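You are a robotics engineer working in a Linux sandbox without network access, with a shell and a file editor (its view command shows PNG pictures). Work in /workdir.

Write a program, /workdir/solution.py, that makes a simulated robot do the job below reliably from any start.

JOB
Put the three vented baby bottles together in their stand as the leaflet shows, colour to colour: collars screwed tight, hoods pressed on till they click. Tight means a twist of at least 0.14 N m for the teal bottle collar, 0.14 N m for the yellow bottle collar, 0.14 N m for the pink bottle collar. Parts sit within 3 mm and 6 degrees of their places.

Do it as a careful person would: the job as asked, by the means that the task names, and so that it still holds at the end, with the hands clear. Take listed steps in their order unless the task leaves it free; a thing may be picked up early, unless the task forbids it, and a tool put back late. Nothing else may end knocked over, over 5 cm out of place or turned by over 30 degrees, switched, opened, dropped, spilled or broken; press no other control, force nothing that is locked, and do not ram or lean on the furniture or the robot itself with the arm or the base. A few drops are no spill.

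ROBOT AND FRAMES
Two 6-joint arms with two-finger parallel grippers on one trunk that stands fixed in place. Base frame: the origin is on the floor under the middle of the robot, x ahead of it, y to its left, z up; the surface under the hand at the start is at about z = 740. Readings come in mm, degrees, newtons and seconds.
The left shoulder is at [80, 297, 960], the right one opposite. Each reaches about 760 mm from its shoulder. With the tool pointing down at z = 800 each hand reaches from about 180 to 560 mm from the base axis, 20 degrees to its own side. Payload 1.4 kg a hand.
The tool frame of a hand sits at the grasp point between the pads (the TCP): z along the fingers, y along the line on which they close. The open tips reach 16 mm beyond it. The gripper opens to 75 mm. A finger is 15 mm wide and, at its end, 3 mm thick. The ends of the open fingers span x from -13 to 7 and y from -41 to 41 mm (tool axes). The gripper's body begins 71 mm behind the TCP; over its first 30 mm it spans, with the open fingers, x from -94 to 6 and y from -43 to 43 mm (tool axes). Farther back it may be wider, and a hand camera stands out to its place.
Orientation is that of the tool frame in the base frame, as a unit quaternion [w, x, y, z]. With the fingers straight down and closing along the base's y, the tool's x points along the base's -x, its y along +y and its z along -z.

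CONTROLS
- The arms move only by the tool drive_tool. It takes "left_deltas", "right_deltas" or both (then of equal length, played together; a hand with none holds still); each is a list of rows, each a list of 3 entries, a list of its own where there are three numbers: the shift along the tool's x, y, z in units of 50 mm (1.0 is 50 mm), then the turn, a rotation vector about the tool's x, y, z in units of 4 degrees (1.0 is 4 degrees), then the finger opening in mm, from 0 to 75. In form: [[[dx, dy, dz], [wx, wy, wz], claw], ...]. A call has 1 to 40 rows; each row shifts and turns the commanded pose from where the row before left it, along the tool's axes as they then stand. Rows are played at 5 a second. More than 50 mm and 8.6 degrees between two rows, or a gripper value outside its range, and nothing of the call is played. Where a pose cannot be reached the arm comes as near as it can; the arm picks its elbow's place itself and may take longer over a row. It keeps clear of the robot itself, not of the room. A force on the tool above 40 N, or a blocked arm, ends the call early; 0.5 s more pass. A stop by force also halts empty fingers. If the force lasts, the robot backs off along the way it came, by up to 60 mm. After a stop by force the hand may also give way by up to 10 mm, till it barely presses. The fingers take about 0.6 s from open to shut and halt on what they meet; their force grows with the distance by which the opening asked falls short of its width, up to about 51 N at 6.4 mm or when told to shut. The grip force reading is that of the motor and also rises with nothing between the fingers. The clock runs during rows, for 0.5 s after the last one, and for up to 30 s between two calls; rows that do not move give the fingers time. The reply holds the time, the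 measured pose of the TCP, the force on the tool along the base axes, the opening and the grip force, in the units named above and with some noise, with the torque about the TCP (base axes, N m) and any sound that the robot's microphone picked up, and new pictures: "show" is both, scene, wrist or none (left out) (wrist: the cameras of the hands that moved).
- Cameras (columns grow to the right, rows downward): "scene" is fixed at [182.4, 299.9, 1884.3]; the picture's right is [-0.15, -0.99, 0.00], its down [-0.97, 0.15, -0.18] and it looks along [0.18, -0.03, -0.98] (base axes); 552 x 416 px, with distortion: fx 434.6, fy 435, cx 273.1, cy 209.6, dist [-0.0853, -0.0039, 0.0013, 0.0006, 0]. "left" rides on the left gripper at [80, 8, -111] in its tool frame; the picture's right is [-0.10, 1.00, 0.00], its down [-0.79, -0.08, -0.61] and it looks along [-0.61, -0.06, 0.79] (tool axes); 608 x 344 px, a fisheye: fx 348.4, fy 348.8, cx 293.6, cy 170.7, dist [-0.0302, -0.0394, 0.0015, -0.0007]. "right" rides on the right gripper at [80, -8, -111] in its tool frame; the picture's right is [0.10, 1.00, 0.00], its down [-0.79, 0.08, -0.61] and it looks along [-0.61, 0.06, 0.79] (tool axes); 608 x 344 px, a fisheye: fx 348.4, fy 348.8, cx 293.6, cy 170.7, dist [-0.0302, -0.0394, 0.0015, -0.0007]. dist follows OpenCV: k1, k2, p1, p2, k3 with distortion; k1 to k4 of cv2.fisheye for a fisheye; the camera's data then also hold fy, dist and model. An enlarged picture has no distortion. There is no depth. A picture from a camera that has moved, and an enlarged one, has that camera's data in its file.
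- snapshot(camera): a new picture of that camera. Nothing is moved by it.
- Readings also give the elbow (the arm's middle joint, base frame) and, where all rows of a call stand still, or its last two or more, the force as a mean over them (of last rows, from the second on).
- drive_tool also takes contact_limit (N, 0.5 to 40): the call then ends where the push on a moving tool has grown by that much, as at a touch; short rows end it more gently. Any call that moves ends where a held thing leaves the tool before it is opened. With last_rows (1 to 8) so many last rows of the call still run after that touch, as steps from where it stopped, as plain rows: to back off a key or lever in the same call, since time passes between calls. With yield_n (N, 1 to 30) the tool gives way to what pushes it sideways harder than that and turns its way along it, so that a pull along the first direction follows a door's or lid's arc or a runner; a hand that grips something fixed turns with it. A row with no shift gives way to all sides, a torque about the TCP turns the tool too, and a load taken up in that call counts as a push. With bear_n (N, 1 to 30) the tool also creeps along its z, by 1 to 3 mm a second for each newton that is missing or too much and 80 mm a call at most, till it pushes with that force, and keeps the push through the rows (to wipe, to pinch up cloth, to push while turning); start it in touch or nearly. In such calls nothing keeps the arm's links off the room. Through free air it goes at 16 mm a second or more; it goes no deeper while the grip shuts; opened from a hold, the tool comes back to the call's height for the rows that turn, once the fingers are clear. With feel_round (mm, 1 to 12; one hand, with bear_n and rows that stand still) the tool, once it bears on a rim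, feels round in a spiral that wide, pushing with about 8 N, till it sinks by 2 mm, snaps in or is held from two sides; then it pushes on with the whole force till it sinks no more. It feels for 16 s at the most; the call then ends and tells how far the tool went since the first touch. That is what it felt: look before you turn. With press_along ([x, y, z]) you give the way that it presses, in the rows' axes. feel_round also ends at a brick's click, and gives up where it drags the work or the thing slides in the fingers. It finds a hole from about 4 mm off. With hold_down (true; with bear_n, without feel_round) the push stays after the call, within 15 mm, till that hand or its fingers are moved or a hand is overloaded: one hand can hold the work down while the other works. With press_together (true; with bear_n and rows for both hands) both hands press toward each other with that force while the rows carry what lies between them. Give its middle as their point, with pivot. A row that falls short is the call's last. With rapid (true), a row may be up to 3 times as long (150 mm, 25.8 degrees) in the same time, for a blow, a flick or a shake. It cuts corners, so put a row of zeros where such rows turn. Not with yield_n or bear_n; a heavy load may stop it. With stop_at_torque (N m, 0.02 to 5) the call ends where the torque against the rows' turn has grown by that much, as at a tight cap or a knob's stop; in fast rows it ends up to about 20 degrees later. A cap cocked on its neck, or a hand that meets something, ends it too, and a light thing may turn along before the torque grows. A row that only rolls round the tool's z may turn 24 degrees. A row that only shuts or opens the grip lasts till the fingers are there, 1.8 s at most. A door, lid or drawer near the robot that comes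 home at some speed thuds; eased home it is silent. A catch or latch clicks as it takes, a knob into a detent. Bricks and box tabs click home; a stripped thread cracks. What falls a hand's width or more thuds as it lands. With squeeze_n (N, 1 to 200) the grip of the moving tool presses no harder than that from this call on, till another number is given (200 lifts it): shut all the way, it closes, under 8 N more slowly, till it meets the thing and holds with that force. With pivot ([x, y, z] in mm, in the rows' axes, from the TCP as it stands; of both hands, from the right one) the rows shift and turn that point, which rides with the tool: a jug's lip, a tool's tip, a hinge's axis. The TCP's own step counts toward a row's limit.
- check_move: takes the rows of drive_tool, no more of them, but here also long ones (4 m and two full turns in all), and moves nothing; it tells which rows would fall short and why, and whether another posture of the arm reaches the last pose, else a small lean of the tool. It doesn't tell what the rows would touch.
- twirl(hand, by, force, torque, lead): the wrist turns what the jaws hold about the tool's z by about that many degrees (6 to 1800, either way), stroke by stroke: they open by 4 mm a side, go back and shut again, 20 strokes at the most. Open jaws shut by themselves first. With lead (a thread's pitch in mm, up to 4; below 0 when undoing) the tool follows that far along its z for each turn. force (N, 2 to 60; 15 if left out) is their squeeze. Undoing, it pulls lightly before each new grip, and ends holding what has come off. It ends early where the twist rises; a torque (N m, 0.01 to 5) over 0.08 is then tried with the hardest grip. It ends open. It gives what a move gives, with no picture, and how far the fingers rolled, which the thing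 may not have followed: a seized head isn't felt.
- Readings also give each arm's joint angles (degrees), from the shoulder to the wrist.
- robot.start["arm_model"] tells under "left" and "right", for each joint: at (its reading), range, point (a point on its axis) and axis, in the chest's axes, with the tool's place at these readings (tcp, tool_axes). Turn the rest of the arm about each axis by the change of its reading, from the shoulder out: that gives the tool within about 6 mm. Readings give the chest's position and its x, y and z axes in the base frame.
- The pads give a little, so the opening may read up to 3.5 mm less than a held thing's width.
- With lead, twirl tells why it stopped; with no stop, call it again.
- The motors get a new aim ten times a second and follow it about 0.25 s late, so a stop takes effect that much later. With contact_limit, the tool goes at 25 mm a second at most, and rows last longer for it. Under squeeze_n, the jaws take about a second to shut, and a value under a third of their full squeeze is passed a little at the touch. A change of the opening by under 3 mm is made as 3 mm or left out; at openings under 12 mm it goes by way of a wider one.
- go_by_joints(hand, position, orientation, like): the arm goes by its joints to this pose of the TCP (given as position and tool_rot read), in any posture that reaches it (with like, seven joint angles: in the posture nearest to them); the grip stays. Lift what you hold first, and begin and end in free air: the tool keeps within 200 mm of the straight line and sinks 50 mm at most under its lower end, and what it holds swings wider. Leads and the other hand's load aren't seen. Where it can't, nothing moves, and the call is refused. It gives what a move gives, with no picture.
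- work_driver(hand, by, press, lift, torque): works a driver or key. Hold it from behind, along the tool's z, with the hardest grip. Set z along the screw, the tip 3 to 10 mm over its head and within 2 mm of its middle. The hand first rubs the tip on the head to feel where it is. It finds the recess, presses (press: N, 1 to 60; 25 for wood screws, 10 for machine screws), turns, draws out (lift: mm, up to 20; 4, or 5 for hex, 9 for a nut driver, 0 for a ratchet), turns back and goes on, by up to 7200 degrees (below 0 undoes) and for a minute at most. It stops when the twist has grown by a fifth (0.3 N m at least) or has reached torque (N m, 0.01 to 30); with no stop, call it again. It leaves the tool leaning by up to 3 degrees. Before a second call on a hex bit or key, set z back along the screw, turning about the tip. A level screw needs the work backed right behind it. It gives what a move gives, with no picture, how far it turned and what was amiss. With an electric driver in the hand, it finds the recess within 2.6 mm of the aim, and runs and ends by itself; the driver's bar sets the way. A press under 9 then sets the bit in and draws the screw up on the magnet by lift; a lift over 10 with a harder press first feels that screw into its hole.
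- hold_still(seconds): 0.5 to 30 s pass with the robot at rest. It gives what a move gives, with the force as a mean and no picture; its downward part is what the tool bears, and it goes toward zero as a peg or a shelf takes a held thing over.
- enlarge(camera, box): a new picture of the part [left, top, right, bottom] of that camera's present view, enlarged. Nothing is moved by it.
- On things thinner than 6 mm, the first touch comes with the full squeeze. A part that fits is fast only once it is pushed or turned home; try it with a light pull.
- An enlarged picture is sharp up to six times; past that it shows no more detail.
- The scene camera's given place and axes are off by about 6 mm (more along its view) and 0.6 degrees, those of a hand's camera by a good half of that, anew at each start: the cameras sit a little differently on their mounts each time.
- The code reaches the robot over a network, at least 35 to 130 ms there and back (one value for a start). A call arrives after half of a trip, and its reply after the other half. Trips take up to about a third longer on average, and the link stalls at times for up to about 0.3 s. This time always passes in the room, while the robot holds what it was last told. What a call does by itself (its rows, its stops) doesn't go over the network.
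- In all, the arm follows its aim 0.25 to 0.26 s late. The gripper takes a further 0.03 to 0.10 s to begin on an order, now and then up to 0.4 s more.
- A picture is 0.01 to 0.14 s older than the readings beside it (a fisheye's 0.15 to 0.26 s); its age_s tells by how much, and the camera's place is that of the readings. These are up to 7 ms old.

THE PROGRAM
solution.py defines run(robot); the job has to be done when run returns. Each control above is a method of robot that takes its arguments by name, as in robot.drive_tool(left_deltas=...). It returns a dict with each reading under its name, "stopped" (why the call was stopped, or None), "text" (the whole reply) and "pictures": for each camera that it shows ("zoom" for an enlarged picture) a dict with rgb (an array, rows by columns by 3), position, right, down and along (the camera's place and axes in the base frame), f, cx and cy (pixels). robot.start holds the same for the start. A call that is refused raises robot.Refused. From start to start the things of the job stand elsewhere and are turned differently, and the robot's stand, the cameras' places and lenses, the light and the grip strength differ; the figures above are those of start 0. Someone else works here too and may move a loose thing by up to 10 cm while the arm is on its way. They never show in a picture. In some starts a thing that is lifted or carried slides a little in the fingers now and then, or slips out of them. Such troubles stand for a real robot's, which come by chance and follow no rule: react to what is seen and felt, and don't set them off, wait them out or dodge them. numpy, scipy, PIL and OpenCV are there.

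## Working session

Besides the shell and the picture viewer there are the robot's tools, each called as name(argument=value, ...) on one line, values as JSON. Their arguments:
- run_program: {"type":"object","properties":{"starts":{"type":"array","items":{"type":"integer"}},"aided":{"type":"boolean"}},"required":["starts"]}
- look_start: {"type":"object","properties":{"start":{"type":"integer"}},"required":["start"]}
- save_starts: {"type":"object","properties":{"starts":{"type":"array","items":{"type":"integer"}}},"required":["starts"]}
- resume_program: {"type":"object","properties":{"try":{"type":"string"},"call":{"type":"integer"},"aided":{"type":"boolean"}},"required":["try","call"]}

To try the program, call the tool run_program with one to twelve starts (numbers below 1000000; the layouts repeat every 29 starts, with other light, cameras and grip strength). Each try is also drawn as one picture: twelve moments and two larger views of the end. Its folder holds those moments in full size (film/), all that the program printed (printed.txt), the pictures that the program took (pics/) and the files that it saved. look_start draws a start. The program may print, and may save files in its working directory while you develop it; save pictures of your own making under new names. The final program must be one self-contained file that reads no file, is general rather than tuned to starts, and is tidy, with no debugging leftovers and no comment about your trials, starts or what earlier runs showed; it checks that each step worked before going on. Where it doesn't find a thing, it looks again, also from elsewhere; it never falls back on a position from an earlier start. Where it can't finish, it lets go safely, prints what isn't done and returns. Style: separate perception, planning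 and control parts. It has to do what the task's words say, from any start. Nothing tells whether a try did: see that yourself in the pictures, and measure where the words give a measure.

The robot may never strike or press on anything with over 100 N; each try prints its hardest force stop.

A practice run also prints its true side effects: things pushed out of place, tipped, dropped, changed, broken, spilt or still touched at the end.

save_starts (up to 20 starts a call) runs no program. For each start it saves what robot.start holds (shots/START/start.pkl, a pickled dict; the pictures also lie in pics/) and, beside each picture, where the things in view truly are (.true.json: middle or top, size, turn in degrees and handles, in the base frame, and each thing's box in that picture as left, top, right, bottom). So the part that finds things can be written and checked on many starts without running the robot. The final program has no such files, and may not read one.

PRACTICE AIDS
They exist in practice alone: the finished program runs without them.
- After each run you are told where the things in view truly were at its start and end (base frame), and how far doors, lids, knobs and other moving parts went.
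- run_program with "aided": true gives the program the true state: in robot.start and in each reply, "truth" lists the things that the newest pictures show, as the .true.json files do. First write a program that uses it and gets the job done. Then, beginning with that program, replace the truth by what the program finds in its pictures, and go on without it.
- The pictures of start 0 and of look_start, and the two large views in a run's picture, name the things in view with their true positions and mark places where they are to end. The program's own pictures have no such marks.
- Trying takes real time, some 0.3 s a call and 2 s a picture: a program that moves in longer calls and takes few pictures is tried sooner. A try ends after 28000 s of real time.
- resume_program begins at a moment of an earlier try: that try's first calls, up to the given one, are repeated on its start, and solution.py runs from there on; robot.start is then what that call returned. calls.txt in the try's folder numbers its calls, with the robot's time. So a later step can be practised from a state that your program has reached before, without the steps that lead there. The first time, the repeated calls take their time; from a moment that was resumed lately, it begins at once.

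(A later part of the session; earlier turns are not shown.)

```bash
cd /workdir && wc -l src/*.py && cat src/h_job.py
```

```text
   199 src/a_geometry.py
   364 src/b_vision.py
   305 src/c_finding.py
   163 src/d_atlas.py
   289 src/e_eyes.py
   358 src/f_planning.py
   181 src/g_control.py
   489 src/h_job.py
  2348 total


# ======================================================================================
# Control, part 2: the skills. Each checks its outcome and raises Setback if it failed.
# ======================================================================================

class Hands:
    RUN_DOWN = 570 * DEG
    SCREW_PUSH = 11.0
    TIGHT = 0.55
    SCREWED_SEAT = 104.0
    TRIES_WITH_GRIP = 2

    def __init__(self, rig, eyes, planner):
        self.rig, self.arms, self.eyes, self.planner = rig, rig.arms, eyes, planner
        self.last_handled, self.last_grip, self.tries_with_grip = None, None, 0

    def other(self, arm):
        return self.arms["left" if arm.side == "right" else "right"]

    def nearest(self, part):
        return self.arms["left" if part.foot[1] > 0 else "right"]

    def go(self, arm, goal, more=()):
        arm.travel(self.planner.route(arm, goal, more), free=True)

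    def park(self, arm):
        goal = (WAITING if arm.held else PARKED)[arm.side]
        if np.abs(arm.q - goal).max() > 5 * DEG:
            self.go(arm, goal)

    def use(self, side):
        self.park(self.other(self.arms[side]))
        return self.arms[side]

    def inspect(self, arm, landmark, near):
        """Makes sure from well above that a loose part or the stand is still where it was, or finds it close by."""
        self.last_handled = arm, landmark
        group = self.eyes.known("well") if landmark.kind == "well" else [landmark]
        for q in self.planner.vantages(arm, landmark, near):
            self.go(arm, q)
            view = self.eyes.look(arm, toppled=not stands(landmark))
            if arm.held:
                self.eyes.refit_held(view, arm)
            if landmark not in self.eyes.merits:
                break
            if set(group) & set(self.eyes.confirmed):
                return
            self.eyes.doubt(group)
        for body in group:
            self.eyes.forget(body)
        raise Setback(f"the {landmark} is not where it was")

    def reach_for(self, arm, part, held, axes):
        """Brings the open fingers round a part; returns the part as measured on the way."""
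        self.last_grip = arm.side, held
        tcp, axes = carrying(held, part, axes)
        arm.grip(opening_for(part))
        self.go(arm, arm.model.joints(tcp - APPROACH * axes[:, 2], axes))
        self.eyes.doubt([part])
        seen = self.eyes.locate(self.eyes.look(arm, toppled=not stands(part)), part, sway_of(part), faint=True)
        if seen is None:
            self.eyes.forget(part)
            raise Setback(f"the {part} is not to be seen in front of the hand")
        tcp, axes = carrying(held, seen, axes)
        arm.glide(tcp + 1.5 * UP, axes)
        arm.settle(PINCH, tcp + axes @ PINCH, 1.8, 1.5)
        in_tool = seen.within(*arm.pose())
        view = self.eyes.look(arm, toppled=not stands(part))
        seen = self.eyes.relocate(view, in_tool.carried(*arm.pose()), pinched_at(held))
        arm.settle(PINCH, seen.at(pinched_at(held)), 3.0, 2.8)
        return seen

    def close_on(self, arm, part):
        how = HANDLING[part.kind]
        arm.grip(how.width + 7)
        arm.grip(0, how.squeeze)
        if not self.grips(arm, part):
            raise Setback(f"the fingers missed the {part} and stopped {arm.gap:.0f} mm apart")

    def grips(self, arm, part):
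        return arm.claw == 0 and HANDLING[part.kind].least < arm.gap < HANDLING[part.kind].width + 5

    def leave(self, arm, part):
        """Opens the fingers and draws them back along themselves."""
        arm.grip(opening_for(part))
        arm.held = None
        tcp, axes = arm.pose()
        arm.glide(tcp - APPROACH * axes[:, 2] + 2 * UP, axes)

    def pick(self, move, well=None):
        """Picks up a loose part, or the top one out of a well."""
        arm, part = self.use(move.side), move.part
        _, axes = self.planner.stance(arm.side, move.held, part)
        self.inspect(arm, well or part, arm.model.joints(*carrying(move.held, part, axes)))
        part = well.contents()[-1] if well else part
        if part.colour != move.held.colour:
            raise Setback(f"the {move.held} has turned out to be {part.colour}")
        cost, axes = self.planner.stance(arm.side, move.held, part)
        if cost > min(move.cost + Planner.DIRECT, Planner.HOPELESS):
            raise Setback(f"the {part} needs another grip")
        seen = self.reach_for(arm, part, move.held, axes)
        self.close_on(arm, part)
        tcp, axes = arm.pose()
        arm.held = arm.taken = centred(seen.within(tcp, axes))
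        self.tries_with_grip = 0
        if well:
            well.stack.pop()
        self.eyes.forget(part)
        arm.glide(tcp + way_out(part, axes), axes)
        return arm

    def put_down(self, arm, spot):
        """Stands the held part on the table."""
        _, axes = self.planner.stance(arm.side, arm.held, spot)
        for height in (70, 14):
            tcp, axes = carrying(arm.held, spot.moved(spot.foot + height * UP), axes)
            if height == 70:
                self.go(arm, arm.model.joints(tcp, axes))
            else:
                arm.glide(tcp, axes)
            self.eyes.refit_held(self.eyes.look(arm), arm)
        arm.glide(*carrying(arm.held, spot.moved(spot.foot - 2.5 * UP), axes), pace=5)
        xy = arm.where(arm.held.foot)[:2]
        part = spot.moved(np.r_[xy, TABLE], UP) if comes_to_stand(spot) else spot.moved(np.r_[xy, spot.foot[2]])
        self.last_handled = arm, part
        self.leave(arm, part)
        self.eyes.note(part, 3, (2, 2, 0.3) if stands(spot) else (4, 4, 0.3))

    def sight_seat(self, arm, well):
        """Measures the held part and, if the picture has room for it, its seat; returns the seat."""
        view = self.eyes.look(arm)
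        if not (self.grips(arm, arm.held) and self.eyes.refit_held(view, arm)):
            raise Setback(f"the {arm.held} is not to be seen in the fingers")
        if well not in self.eyes.merits:
            raise Setback(f"the {well} is not where it was")
        return self.eyes.seat(view, well, arm.held)

    def insert(self, arm, well):
        """Sets the held part into a well, or onto what the well holds."""
        self.tries_with_grip += 1
        how = HANDLING[arm.held.kind]
        seat = arm.held.moved(well.at(how.seat), UP)
        _, axes = self.planner.stance(arm.side, arm.held, seat)
        self.inspect(arm, well, arm.model.joints(*carrying(arm.held, seat, axes)))
        seat = seat.moved(well.at(how.seat))
        tcp, axes = carrying(arm.held, seat, self.planner.stance(arm.side, arm.held, seat)[1])
        self.go(arm, arm.model.joints(tcp + way_out(seat, axes), axes))
        self.sight_seat(arm, well)
        self.rig.heard = ""
        for beyond, hover in ((0, 9), (-0.5, 14), (-1.5, 14), (1.3, 14)):
            home, short = self.lower(arm, well, axes, beyond, hover)
            if seat.kind == "hood":
                home = "snap" in self.rig.heard or home and self.press_home(arm)
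            if home or short > how.narrow + 6:
                break
        if not home and (seat.kind == "hood" or short > 5.5):
            self.withdraw(arm, well, seat)
            raise Setback(f"the {seat} doesn't go home")
        well.stack.append(seat.moved(how.seat * UP))
        self.last_handled = arm, seat
        self.leave(arm, seat)
        self.eyes.atlas.loosen(well, (1, 1, 0))
        if seat.kind != "hood":
            self.check_seated(arm, well)

    def withdraw(self, arm, well, seat):
        """Lifts a part that has jammed, to be gripped anew, and makes sure of what was under it."""
        self.tries_with_grip = self.TRIES_WITH_GRIP
        tcp, axes = arm.pose()
        arm.glide(tcp + way_out(seat, axes), axes, pace=6)
        if well.stack:
            self.check_seated(arm, well)

    def lower(self, arm, well, axes, beyond, hover):
        """Lines the held part up, hovering over its seat or a little beyond, and lets it down.

        Tells whether it is home, and by how much it has stopped short.
        """
        how, aside = HANDLING[arm.held.kind], beyond * unit(axes[:, 0] * [-1, -1, 0])
        arm.glide(*carrying(arm.held, arm.held.moved(well.at(how.seat + how.narrow + hover), UP), axes), pace=8)
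        for _ in range(2):
            mouth = self.sight_seat(arm, well).at(how.mouth) + aside
            if not arm.settle(arm.held.at(how.mouth), mouth + how.narrow * UP, 1.5 if how.narrow > 20 else 0.7):
                break
        if how.narrow > 20:
            arm.sink(arm.held.foot, mouth[2] + how.narrow - 5)
            arm.glide(*carrying(arm.held, arm.held.moved(mouth - 3 * UP, UP), axes), pace=6)
        else:
            arm.sink(arm.held.at(how.mouth), mouth[2] - 4)
        seat = self.sight_seat(arm, well)
        part = arm.held.carried(*arm.pose())
        return misfit(part, seat, squeezed=True) < 1, (part.at(how.mouth) - seat.at(how.mouth))[2]

    def press_home(self, arm):
        """Pushes the held hood down harder and harder until it clicks."""
        q = arm.q
        arm.grip(0, 42)
        with contextlib.suppress(Setback):
            for force in (12, 18, 23, 27, 31, 34):
                arm.follow([q, q], push=[force - 3, force])
                if "snap" in self.rig.heard:
                    break
            arm.follow([arm.q] * 3, push=[0.6 * force, 0.25 * force, 0])
        return "snap" in self.rig.heard

    def views_of(self, arm, part):
        """Looks at a part from where the hand is and then, as long as more is asked for, from other sides."""
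        yield self.eyes.look(arm)
        for q in self.planner.vantages(arm, part, arm.q):
            self.go(arm, q)
            yield self.eyes.look(arm)

    def check_seated(self, arm, well):
        """Looks whether the top part in a well sits as it should; if in doubt, from other sides too."""
        part, sightings = well.contents()[-1], []
        for count, view in enumerate(self.views_of(arm, part)):
            sightings += filter(None, [self.eyes.audit(view, well)])
            if len(sightings) == 3 or count == 0 and sightings and sightings[0].misfit < 0.65:
                break
        sightings.sort(key=lambda sighting: sighting.misfit)
        if not sightings or np.median([sighting.misfit for sighting in sightings]) > 1:
            well.stack.pop()
            if sightings:
                self.eyes.note(sightings[len(sightings) // 2].part, 3, (2, 2, 2))
            elif well.stack:
                self.check_seated(arm, well)
            raise Setback(f"the {part} doesn't sit right")

    def run_down(self, well):
        """Screws a collar down its bottle's neck in the stand, stroke by stroke."""
        collar = well.contents()[-1]
        side, held, axes, stroke = self.planner.screwing(collar)
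        arm = self.use(side)
        self.inspect(arm, well, arm.model.joints(*carrying(held, collar, axes)))
        collar = self.reach_for(arm, well.contents()[-1], held, axes)
        top, bottom = collar.at(HANDLING["collar"].grip), well.at(self.SCREWED_SEAT + HANDLING["collar"].grip)
        strokes = int(np.ceil(self.RUN_DOWN / stroke))
        for k in range(strokes):
            self.close_on(arm, collar)
            centre = np.r_[top[:2], max(top[2] - 5 * k / strokes, bottom[2])]
            arm.orbit(centre, UP, stroke, self.SCREW_PUSH, 5 / strokes, axes)
            arm.follow([arm.q] * 2)
            if k + 1 < strokes:
                arm.grip(opening_for(collar))
                centre[2] = max(centre[2] - 5 / strokes, bottom[2])
                arm.orbit(centre, UP, -stroke, start=rot_z(-stroke) @ axes)
                arm.settle(PINCH, centre, 2.0, 2.0)
        self.leave(arm, collar)
        heights = (self.eyes.collar_height(view, well) for view in self.views_of(arm, collar))
        if not any(height < self.SCREWED_SEAT + 2.5 for height in heights):
            raise Setback(f"the {collar} hasn't gone down its thread")
        self.eyes.unite(well.colour)

    def tighten(self, arm):
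        """Has the other hand hold the bottle, and turns the collar until it stops hard."""
        helper = self.other(arm)
        place, axes, stroke, held, helper_axes = self.planner.meeting(arm, helper)
        self.go(arm, arm.model.joints(*carrying(arm.held, place, axes)))
        self.eyes.refit_held(self.eyes.look(arm), arm)
        tcp, axes = arm.pose()
        bottle = arm.held.carried(tcp, axes)
        in_the_way = [tcp + hand_points(arm.side, WIDEST) @ axes.T, bottle.points(2.5)]
        goal, helper_axes = carrying(held, bottle, helper_axes)
        helper.grip(WIDEST)
        self.go(helper, helper.model.joints(goal - APPROACH * helper_axes[:, 2], helper_axes), in_the_way)
        helper.glide(goal, helper_axes)
        helper.settle(PINCH, goal + helper_axes @ PINCH, 2.5, 2.5)
        try:
            helper.grip(59)
            helper.grip(0, 40)
            if not self.grips(helper, bottle):
                raise Setback(f"the second hand missed the {bottle}")
            arm.grip(0, 42)
            return self.turn_to_stop(arm, bottle.axis, stroke)
        finally:
            if self.grips(arm, bottle):
                self.leave(helper, bottle)
                self.go(helper, PARKED[helper.side], in_the_way)
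            elif self.grips(helper, bottle):
                arm.held = None
                helper.held = helper.taken = bottle.within(*helper.pose())

    def turn_to_stop(self, arm, axis, stroke):
        centre, start = arm.where(PINCH), arm.pose()[1]
        for _ in range(5):
            for angle in np.arange(0, stroke, 5 * DEG):
                arm.orbit(centre, axis, 5 * DEG, start=turn(-angle * axis) @ start)
                if arm.moment @ axis > self.TIGHT:
                    arm.follow([arm.q] * 2)
                    return
            arm.grip(66)
            arm.orbit(centre, axis, -stroke, start=turn(-stroke * axis) @ start)
            arm.settle(PINCH, centre, 2.0, 2.0)
            self.close_on(arm, arm.held)
        raise Setback(f"the collar of the {arm.held} doesn't come tight")

    def recover(self):
        """After a setback: notes what has left the fingers, and takes the hands up and away from the things."""
        self.planner.failed_grips += filter(None, [self.last_grip])
        self.last_grip = None
        for arm in self.arms.values():
            if arm.held and not self.grips(arm, arm.held):
                self.last_handled = arm, resting(arm.held, arm.where(PINCH)[:2])
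                arm.held = None
            with contextlib.suppress(Setback):
                if not arm.held:
                    arm.grip(max(arm.claw, arm.gap + 18))
                if arm.where(PINCH)[2] < 930:
                    path = arm.q + np.outer((3, 6, 9), Planner.RAISE)
                    arm.travel(np.clip(path, JOINT_LOW + DEG, JOINT_HIGH - DEG), pace=14)


# ======================================================================================
# The job: the leaflet's steps in their order, each for all three bottles.
# ======================================================================================

class Job:
    STEPS = ("bottle", "vent", "teat", "collar", "hood")
    PATIENCE = 28

    def __init__(self, robot):
        atlas = Atlas()
        self.rig = Rig(robot, atlas.models)
        self.eyes = Eyes(robot, self.rig.arms, atlas)
        self.planner = Planner(self.eyes, self.rig.arms)
        self.hands = Hands(self.rig, self.eyes, self.planner)
        self.tight, self.unfound, self.searches = set(), 0, 0

    def done(self, step, colour):
        kinds = [part.kind for part in self.eyes.stacks[colour]]
        if step == "collar":
            return "capped" in kinds and colour in self.tight
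        return step in kinds or step != "hood" and ("capped", colour) in self.eyes.inventory

    def undone(self):
        return [(step, colour) for step in self.STEPS for colour in COLOURS if not self.done(step, colour)]

    def carry_out(self):
        self.survey()
        rounds = collections.Counter()
        while self.undone():
            step = self.undone()[0][0]
            rounds[step] += 1
            if rounds[step] > self.PATIENCE:
                raise Setback(f"the {step}s take too many tries")
            to_do = self.undone()
            try:
                self.advance(step)
            except Setback as setback:
                print(f"Trying again: {setback}.")
                self.hands.recover()
            if len(self.undone()) < len(to_do):
                self.planner.failed_grips.clear()

    def survey(self):
        for arm in self.rig.arms.values():
            arm.travel(np.linspace(arm.q, PARKED[arm.side], 9))
        views = [self.eyes.look(survey=True)]
        self.eyes.slabs = sum(find_fixtures(views), [])
        for arm in self.rig.arms.values():
            for q in LOOKOUTS[arm.side]:
                arm.travel(np.linspace(arm.q, q, 9))
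                views.append(self.eyes.look(arm, survey=True))
            arm.travel(np.linspace(arm.q, PARKED[arm.side], 9))
        self.eyes.slabs = sum(find_fixtures(views), [])

    def lookouts(self):
        """Cameras and postures for a search: round the part last handled or the stand, then all over the table."""
        spots = [self.hands.last_handled] if self.hands.last_handled else []
        if any(part.kind == "well" for part in self.eyes.missing()):
            spots += [(self.hands.nearest(well), well) for well in self.eyes.known("well")[:2]]
        for arm, part in spots:
            for q in self.planner.vantages(arm, part, arm.q):
                yield arm, q
        yield None, None
        self.searches += 1
        aside = np.array([-8, 0, 0, 0, 0, 50]) * DEG * np.sin(2.0 * self.searches)
        for arm in self.rig.arms.values():
            for q in [WAITING[arm.side]] if arm.held else LOOKOUTS[arm.side] + aside:
                yield arm, q

    def search(self):
        for arm, q in self.lookouts():
            if not self.eyes.missing():
                return
            if arm:
                self.hands.go(self.hands.use(arm.side), q)
            else:
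                for arm_in_the_way in self.rig.arms.values():
                    self.hands.park(arm_in_the_way)
            self.eyes.look(arm, toppled=True)

    def advance(self, step):
        """Does the next thing that this step of the leaflet needs."""
        if len(self.eyes.missing()) > self.unfound:
            self.search()
        self.unfound = len(self.eyes.missing())
        wells = [self.eyes.well(colour) for colour in COLOURS if not self.done(step, colour)]
        if None in wells:
            self.unfound = 0
            raise Setback("the stand is not to be seen")
        wells.sort(key=lambda well: -well.foot[0])
        for arm in self.rig.arms.values():
            if arm.held:
                free = [well for well in wells if takes(well, arm.held) and not self.eyes.lying_on(well)]
                return self.deliver(arm, free)
        for well in wells:
            if step == "collar" and top_of(well) == "collar":
                return self.hands.run_down(well)
            if step == "collar" and top_of(well) == "capped":
                bottle = well.contents()[-1]
                costs = self.planner.grips(bottle) + self.planner.seatings(bottle)
                return self.hands.pick(self.planner.move(bottle, costs), well)
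        self.fetch(step, wells)

    def candidates(self, kind, well, count):
        if kind == "bottle":
            self.name_bottles()
        parts = self.eyes.known(kind)[:count] if kind in ("vent", "teat") else self.eyes.known(kind, well.colour)[:1]
        return [part for part in self.eyes.lying_on(well) if takes(well, part)] or parts

    def name_bottles(self):
        """Gives the last bottle the colour that is left over, and looks again at those whose band wasn't seen."""
        bottles = self.eyes.known("bottle")
        named = {body.colour for body in bottles + self.eyes.stacked() if body.kind == "bottle"}
        nameless = [body for body in bottles if not body.colour]
        if len(nameless) == 1 and len(set(COLOURS) - named) == 1:
            nameless[0].colour, = set(COLOURS) - named
        elif nameless and set(COLOURS) - named:
            bottle = nameless[0]
            arm = self.hands.use(self.hands.nearest(bottle).side)
            if not any(bottle.colour for _ in self.hands.views_of(arm, bottle)):
                self.eyes.forget(bottle)
            raise Setback("a bottle's colour wasn't known")

    def fetch(self, step, wells):
        errands, homes = [], {}
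        for rank, well in enumerate(wells):
            kind = "capped" if step == "collar" and not well.stack else step
            seat = Body(kind, None if kind in ("vent", "teat") else well.colour, well.at(HANDLING[kind].seat))
            errands += [(part, seat, 3 * rank) for part in self.candidates(kind, well, len(wells))]
            homes[seat] = well
        if not errands:
            self.unfound = 0
            raise Setback(f"no {step} is to be seen")
        move, seat = self.planner.best_move(errands)
        if move.cost > Planner.HOPELESS:
            self.eyes.forget(move.part)
            raise Setback(f"there is no way to take the {move.part} where it seems to be")
        arm = self.hands.pick(move)
        if move.spot:
            self.hands.put_down(arm, move.spot)
        else:
            self.deliver(arm, [homes[seat]])

    def deliver(self, arm, wells):
        """Takes the part in a hand to one of these wells, or failing that stands it on the table."""
        if arm.held.kind == "capped" and arm.held.colour not in self.tight:
            self.hands.tighten(arm)
            self.tight.add(arm.held.colour)
        for well in wells if self.hands.tries_with_grip < Hands.TRIES_WITH_GRIP else ():
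            if self.planner.can_seat(arm, arm.held.moved(well.at(HANDLING[arm.held.kind].seat), UP)):
                return self.hands.insert(arm, well)
        self.hands.put_down(arm, self.planner.stopover(arm))

    def stand_back(self):
        """Puts down whatever is still held and takes the hands away."""
        for arm in 2 * list(self.rig.arms.values()):
            try:
                if arm.held:
                    self.hands.put_down(self.hands.use(arm.side), self.planner.stopover(arm))
                self.hands.park(arm)
            except Setback:
                self.hands.recover()

    def report(self):
        undone = [f"{colour} {step}" for step, colour in self.undone()]
        print("Not done: " + ", ".join(undone) + "." if undone else "All three bottles are put together.")


def run(robot):
    job = Job(robot)
    for phase in (job.carry_out, job.stand_back):
        try:
            phase()
        except (Setback, robot.Refused) as trouble:
            print(f"Stopping: {trouble}.")
    job.report()
```

```bash
cd /workdir && cat src/e_eyes.py
```

```text
# ======================================================================================
# Perception, part 4: taking pictures and keeping track of every part.
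# ======================================================================================

INVENTORY = [(kind, colour) for kind in ("well", "collar", "hood") for colour in COLOURS] \
    + [(kind, None) for kind in ("bottle", "vent", "teat")] * 3

Handling = collections.namedtuple("Handling", "grip width least squeeze seat entry narrow mouth slack capture")
Handling.__doc__ = """How a part is held and where it goes.

grip, width: the height at which it is pinched and its width there; least: the narrowest gap that still holds it;
squeeze: the force on it (N); seat: the height of its foot in the stand;
entry: how far above that it is clear of what lies below; narrow: how far above that the close fit begins;
mouth: the height on the part of the rim that enters that fit; slack: how much too high it may seem and be home;
capture: from how far aside it slips home by itself when it is let go or pressed.
"""
HANDLING = {"bottle": Handling(64.0, 52.0, 35, 25, 8.0, 24.0, 22.0, 0.0, 5.0, 0),
            "vent": Handling(86.2, 14.0, 4, 15, 44.0, 72.0, 4.0, 68.0, 1.8, 0),
            "teat": Handling(10.5, 30.4, 16, 8, 118.0, 13.0, 2.5, 0.0, 1.8, 1.3),
            "collar": Handling(9.5, 49.0, 35, 25, 109.0, 49.0, 8.0, 0.0, 3.0, 0),
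            "capped": Handling(105.5, 49.0, 35, 35, 8.0, 24.0, 22.0, 0.0, 5.0, 0),
            "hood": Handling(13.0, 50.5, 35, 30, 120.0, 38.0, 3.0, 0.0, 2.0, 2.3)}
RESTS_ON = {"bottle": None, "vent": "bottle", "teat": "vent", "collar": "teat", "capped": None, "hood": "capped"}

DOUBTED = 0.5

Sighting = collections.namedtuple("Sighting", "misfit part")


def top_of(well):
    return well.stack[-1].kind if well.stack else None


def takes(well, part):
    """Whether a part is the one that goes into a well next."""
    return part.kind != "well" and part.colour in (None, well.colour) and RESTS_ON[part.kind] == top_of(well)


def misfit(part, seat, squeezed=False):
    """How badly a part sits on its seat; under 1 is good. In the fingers it may hover a little above it."""
    how = HANDLING[part.kind]
    above, aside = (part.at(how.mouth) - seat.at(how.mouth))[2], flat_distance(part.at(how.mouth), seat.foot)
    slack = 4.2 if squeezed and aside < how.capture else how.slack
    tilt = angle_between(part.axis, UP) / ((4.5 if squeezed else 3.8) * DEG)
    return max(above / slack, aside / (8.0 if how.narrow > 20 else 3.5), tilt)


def pinched_at(held):
    """The height at which a part, given in the tool's frame, is between the fingertips."""
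    return (PINCH - held.foot) @ held.axis


def nearer_to(seen, expected, height, eye, share, most):
    """A picture tells distance poorly: a part moved along its ray by a share of the way to its expected distance."""
    ray = unit(seen.at(height) - eye)
    return seen.moved(seen.foot + ray * np.clip(share * (expected.at(height) - seen.at(height)) @ ray, -most, most))


def at_likely_distance(seen, expected, height, eye):
    """A held part, moved along its ray to agree with how it was taken, give or take a slide downward."""
    ray, off = unit(seen.at(height) - eye), seen.at(height) - expected.at(height)
    weights, trust = np.array([0.8, 0.8, 2.0]) ** -2, 1.6 ** -2
    step = -(off * weights) @ ray / ((ray * weights) @ ray + trust)
    return seen.moved(seen.foot + step * ray) if (off + step * ray) ** 2 @ weights + trust * step ** 2 < 8 else seen


class Eyes:
    """Knows what is where: the loose parts and wells (in the atlas), what the wells hold, and the fixtures."""

    def __init__(self, robot, arms, atlas):
        self.robot, self.arms, self.atlas = robot, arms, atlas
        self.stacks = {colour: [] for colour in COLOURS}
        self.inventory = list(INVENTORY)
        self.slabs, self.merits, self.confirmed = [], {}, []

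    def known(self, kind, colour=None):
        """The loose parts or wells of a kind, the surest first."""
        bodies = [body for body in self.atlas.bodies if body.kind == kind and colour in (None, body.colour)]
        return sorted(bodies, key=lambda body: -self.merits[body])

    def well(self, colour):
        return next(iter(self.known("well", colour)), None)

    def held(self):
        return [arm.held.carried(*arm.pose()) for arm in self.arms.values() if arm.held]

    def stacked(self, least_merit=0):
        return [part for well in self.known("well") if self.merits[well] > least_merit for part in well.contents()]

    def lying_on(self, well):
        """Loose parts that have come to rest askew in a well or on what it holds."""
        return [body for body in self.atlas.bodies
                if body.kind != "well" and self.merits[body] > 1 and flat_distance(body.middle(), well.foot) < 22]

    def things(self):
        return self.atlas.bodies + self.stacked() + self.slabs

    def note(self, body, merit=1.0, spread=(30, 30, 0.3)):
        if body.kind == "well":
            body.stack = self.stacks[body.colour]
        self.atlas.add(body, spread)
        self.merits[body] = merit

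    def doubt(self, bodies):
        """Has these parts count as missing, so that the next views are searched for them."""
        self.merits.update({body: DOUBTED for body in bodies if body in self.merits})

    def forget(self, body):
        if body in self.merits:
            self.atlas.remove(body)
            del self.merits[body]

    def patterns(self, entries):
        return [Body(kind, colour, np.zeros(3), stack=self.stacks[colour] if kind == "well" else ())
                for kind, colour in dict.fromkeys(entries)]

    def missing(self):
        """Patterns of the parts that haven't been seen in one place at least twice."""
        present = [body for body in self.atlas.bodies if self.merits[body] > 1]
        present += [part for stack in self.stacks.values() for part in stack] + self.held()
        return self.patterns((kind, colour) for kind, colour in self.inventory if self.inventory.count((kind, colour))
                             > sum(body.kind == kind and colour in (None, body.colour) for body in present))

    def unite(self, colour):
        """From now on a bottle and what is screwed onto it count as one part."""
        for entry in (("bottle", None), ("vent", None), ("teat", None), ("collar", colour)):
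            self.inventory.remove(entry)
        self.inventory.append(("capped", colour))
        self.stacks[colour][:] = [Body("capped", colour, self.stacks[colour][0].foot)]

    def scene_view(self):
        """The scene camera's picture of the table, put together from enlarged tiles."""
        whole = View(self.robot.start["pictures"]["scene"])
        corners = whole.project(list(itertools.product((150, 480, 820), (-550, 100, 750), (TABLE, TABLE + 120))))
        low, high = np.maximum(corners.min(0), 0), np.minimum(corners.max(0), whole.size)
        cuts = [np.linspace(a, b, int((b - a) / 220) + 2) for a, b in zip(low, high)]
        boxes = [np.clip([left - 8, top - 8, right + 8, bottom + 8], 0, np.tile(whole.size, 2))
                 for left, right in zip(cuts[0], cuts[0][1:]) for top, bottom in zip(cuts[1], cuts[1][1:])]
        view = View(mosaic([self.robot.enlarge(camera="scene", box=box.astype(int).tolist())["pictures"]["zoom"]
                            for box in boxes]))
        return view, SceneCamera(view)

    def hand_view(self, arm, calibrate):
        picture = self.robot.snapshot(camera=arm.side)["pictures"][arm.side]
        if calibrate:
            self.atlas.learn_mount(arm.side, picture, arm.gap)
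        return View(picture), HandCamera(arm.side, arm.q, arm.slack)

    def look(self, arm=None, survey=False, toppled=False):
        """Takes a picture with a hand's camera or the scene's and brings the knowledge up to date by it."""
        view, camera = self.hand_view(arm, survey) if arm else self.scene_view()
        view.eye, view.axes = camera.pose(self.atlas.state[Atlas.COLUMNS[camera.name]])
        if arm:
            hide_fingers(view, *arm.pose(), arm.gap)
        self.atlas.orient(view, camera, self.things() + self.held())
        self.confirmed = self.review(view, camera, 10 if arm and not survey else 30)
        wanted = self.patterns(self.inventory) if survey else self.missing()
        if wanted:
            self.discover(view, camera, wanted, toppled)
        if toppled:
            self.search_seats(view)
        return view

    def review(self, view, camera, most):
        """Learns from the parts that are where they were, and forgets those where the bare table shows."""
        screens = self.things() + self.held()
        confirmed = self.atlas.learn(view, camera, screens, most)
        for body in self.atlas.landmarks(view):
            others = besides(screens, body)
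            if body in confirmed and not miscoloured(view, body, others):
                self.merits[body] += 1
                if body.kind == "bottle":
                    body.colour = band_colour(view, body, others) or body.colour
            elif body in confirmed or (colour_share(view, body, others, view.palette().maps["table"]) or 0) > 0.7:
                self.forget(body)
        return [body for body in confirmed if body in self.merits]

    def discover(self, view, camera, wanted, toppled):
        """Searches a view for parts; a find takes the place of a like part that wasn't confirmed in that spot."""
        doubtful = besides(self.atlas.landmarks(view), *self.confirmed)
        known = besides(self.atlas.bodies, *doubtful) + self.stacked(DOUBTED) + self.held()
        found, new = find_parts(Plan([view]), wanted, known, self.slabs, toppled), []
        for body, merit in found.items():
            rivals = [other for other in doubtful if other in self.merits and material(other) == material(body)
                      and overlap_in(view, body, other)]
            if self.ruled_out(body, rivals):
                continue
            if body.kind == "bottle":
                body.colour = band_colour(view, body, known + besides(found, body))
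            for rival in rivals:
                self.forget(rival)
                if rival.kind == body.kind and body.colour in (None, rival.colour):
                    rival.foot, rival.axis, body = body.foot, body.axis, rival
            self.note(body, merit, (30, 30, 0.3 if stands(body) else 2))
            new.append(body)
        if any(body.kind == "well" for body in new):  # the stand has moved, so its other wells have too
            for well in [well for well in self.known("well") if self.merits[well] == DOUBTED]:
                self.forget(well)
        self.confirmed += self.atlas.learn(view, camera, self.things() + self.held(), among=new)

    def ruled_out(self, find, rivals):
        """Whether a find is at odds with what is known: in a sure part's place, or a well far from the stand."""
        far = [well for well in self.known("well") if find.kind == "well" and flat_distance(well.foot, find.foot) > 200]
        return (any(self.merits[body] > 2.5 for body in rivals + far)
                or any(clash(find, body) for body in besides(self.atlas.bodies, *rivals)))

    def screens(self, part):
        """All things but the one that stands for this part."""
        return [thing for thing in self.things() + self.held() if not (
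            isinstance(thing, Body) and thing.kind == part.kind and np.allclose(thing.foot, part.foot, atol=9))]

    def locate(self, view, guess, sway=0.0, spread=(3, 3, 2), faint=False):
        """A close measurement of a part that is about where it is thought to be, or None if it doesn't show there.

        With faint, a weak outline will do where it has the right colour within.
        """
        others = self.screens(guess)
        near, far = (Fit(view, start, others, spread, sway) for start in (guess, confirm(view, guess, others)[1]))
        fit = far if far.quality > near.quality + 0.1 else near
        needed = 0.3 if faint and has_its_colour(view, fit.body, others) else 0.5
        return fit.body if fit.quality > needed and fit.count >= 25 else None

    def relocate(self, view, part, height):
        """A part between the open fingers, moved to where the view shows its point at this height."""
        shifts = np.array(list(itertools.product(np.arange(-6, 6.1, 2), repeat=3)))
        fit = seek(view, part, self.screens(part), [np.zeros(3)], shifts, (3, 3, 3), height)
        if fit.quality < 0.55 or fit.count < 25:
            return part
        step = nearer_to(fit.body, part, height, view.eye, 0.5, 1.5).at(height) - part.at(height)
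        return part.moved(part.foot + step)

    def seat(self, view, well, part):
        """Where a part belongs in a well, going by the bottle under it where the view shows that."""
        base = well.contents()[0] if well.stack and part.kind not in ("bottle", "capped") else well
        seen = self.locate(view, base, spread=(1.5, 1.5, 1)) or base
        return part.moved(seen.at(HANDLING[part.kind].seat - (base.foot - well.foot)[2]), UP)

    def find_on_seat(self, view, seat):
        """The part that is on a seat, askew or not, or None."""
        others = self.screens(seat)
        turns = [np.zeros(3)] + [tilt * DEG * heading(k * 45 * DEG) for tilt in (9, 18) for k in range(8)]
        shifts = np.array(list(itertools.product((-4, -2, 0, 2, 4), (-4, -2, 0, 2, 4), np.arange(-4, 13, 1.5))))
        fit = seek(view, seat, others, turns, shifts, (2, 2, 3), HANDLING[seat.kind].mouth)
        needed = 0.55 if has_its_colour(view, fit.body, others) else 0.75
        return fit.body if fit.quality > needed and fit.count >= 25 else None

    def audit(self, view, well):
        """The top part in a well as a view shows it and how badly it sits, or None if it doesn't show."""
        seat = self.seat(view, well, well.stack[-1])
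        seen = self.find_on_seat(view, seat)
        if seen is None:
            return None
        seen = nearer_to(seen, seat, HANDLING[seat.kind].mouth, view.eye, 1, 2.8)
        return Sighting(misfit(seen, seat), seen)

    def collar_height(self, view, well):
        """How high over the well's foot a view shows the collar's foot; infinite if it doesn't show."""
        bottle, *_, collar = well.contents()
        bottle, collar = self.locate(view, bottle), self.locate(view, collar.moved(collar.at(-3)), 2 * DEG)
        return well.stack[0].foot[2] + (collar.foot - bottle.foot)[2] if bottle and collar else np.inf

    def search_seats(self, view):
        """Notes as loose any missing part that has dropped onto its seat."""
        for well, part in itertools.product(self.known("well"), self.missing()):
            if takes(well, part):
                seen = self.find_on_seat(view, self.seat(view, well, part))
                if seen and not any(body.kind == seen.kind and clash(body, seen) for body in self.atlas.bodies):
                    self.note(seen, 0.9, (2, 2, 2))

    def refit_held(self, view, arm):
        """Measures how a part sits in the fingers, where it may have slid or swung; tells whether it shows there."""
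        tcp, axes = arm.pose()
        across, give = axes[:, 1], max(1 - arm.gap / HANDLING["teat"].width, 0) * (arm.held.kind == "teat")

        def around(held):
            part, slides = held.carried(tcp, axes), itertools.product(np.arange(-24, 6.1, 1.2), (-4, -2, 0, 2, 4))
            return seek(view, part, self.things(), np.arange(-50, 51, 5)[:, None] * DEG * across,
                        np.array(list(slides)) @ [part.axis, np.cross(across, part.axis)], (1, 1, 2),
                        pinched_at(held), np.eye(3) - give * np.outer(across, across))

        fit = around(arm.held)
        if fit.quality < 0.6 and arm.held is not arm.taken:
            fit = max(fit, around(arm.taken), key=lambda choice: choice.quality + 0.1 * (choice is fit))
        if fit.quality > 0.5:
            seen = at_likely_distance(fit.body, arm.taken.carried(tcp, axes), pinched_at(arm.held), view.eye)
            arm.held = seen.within(tcp, axes)
        return fit.quality > 0.33
```

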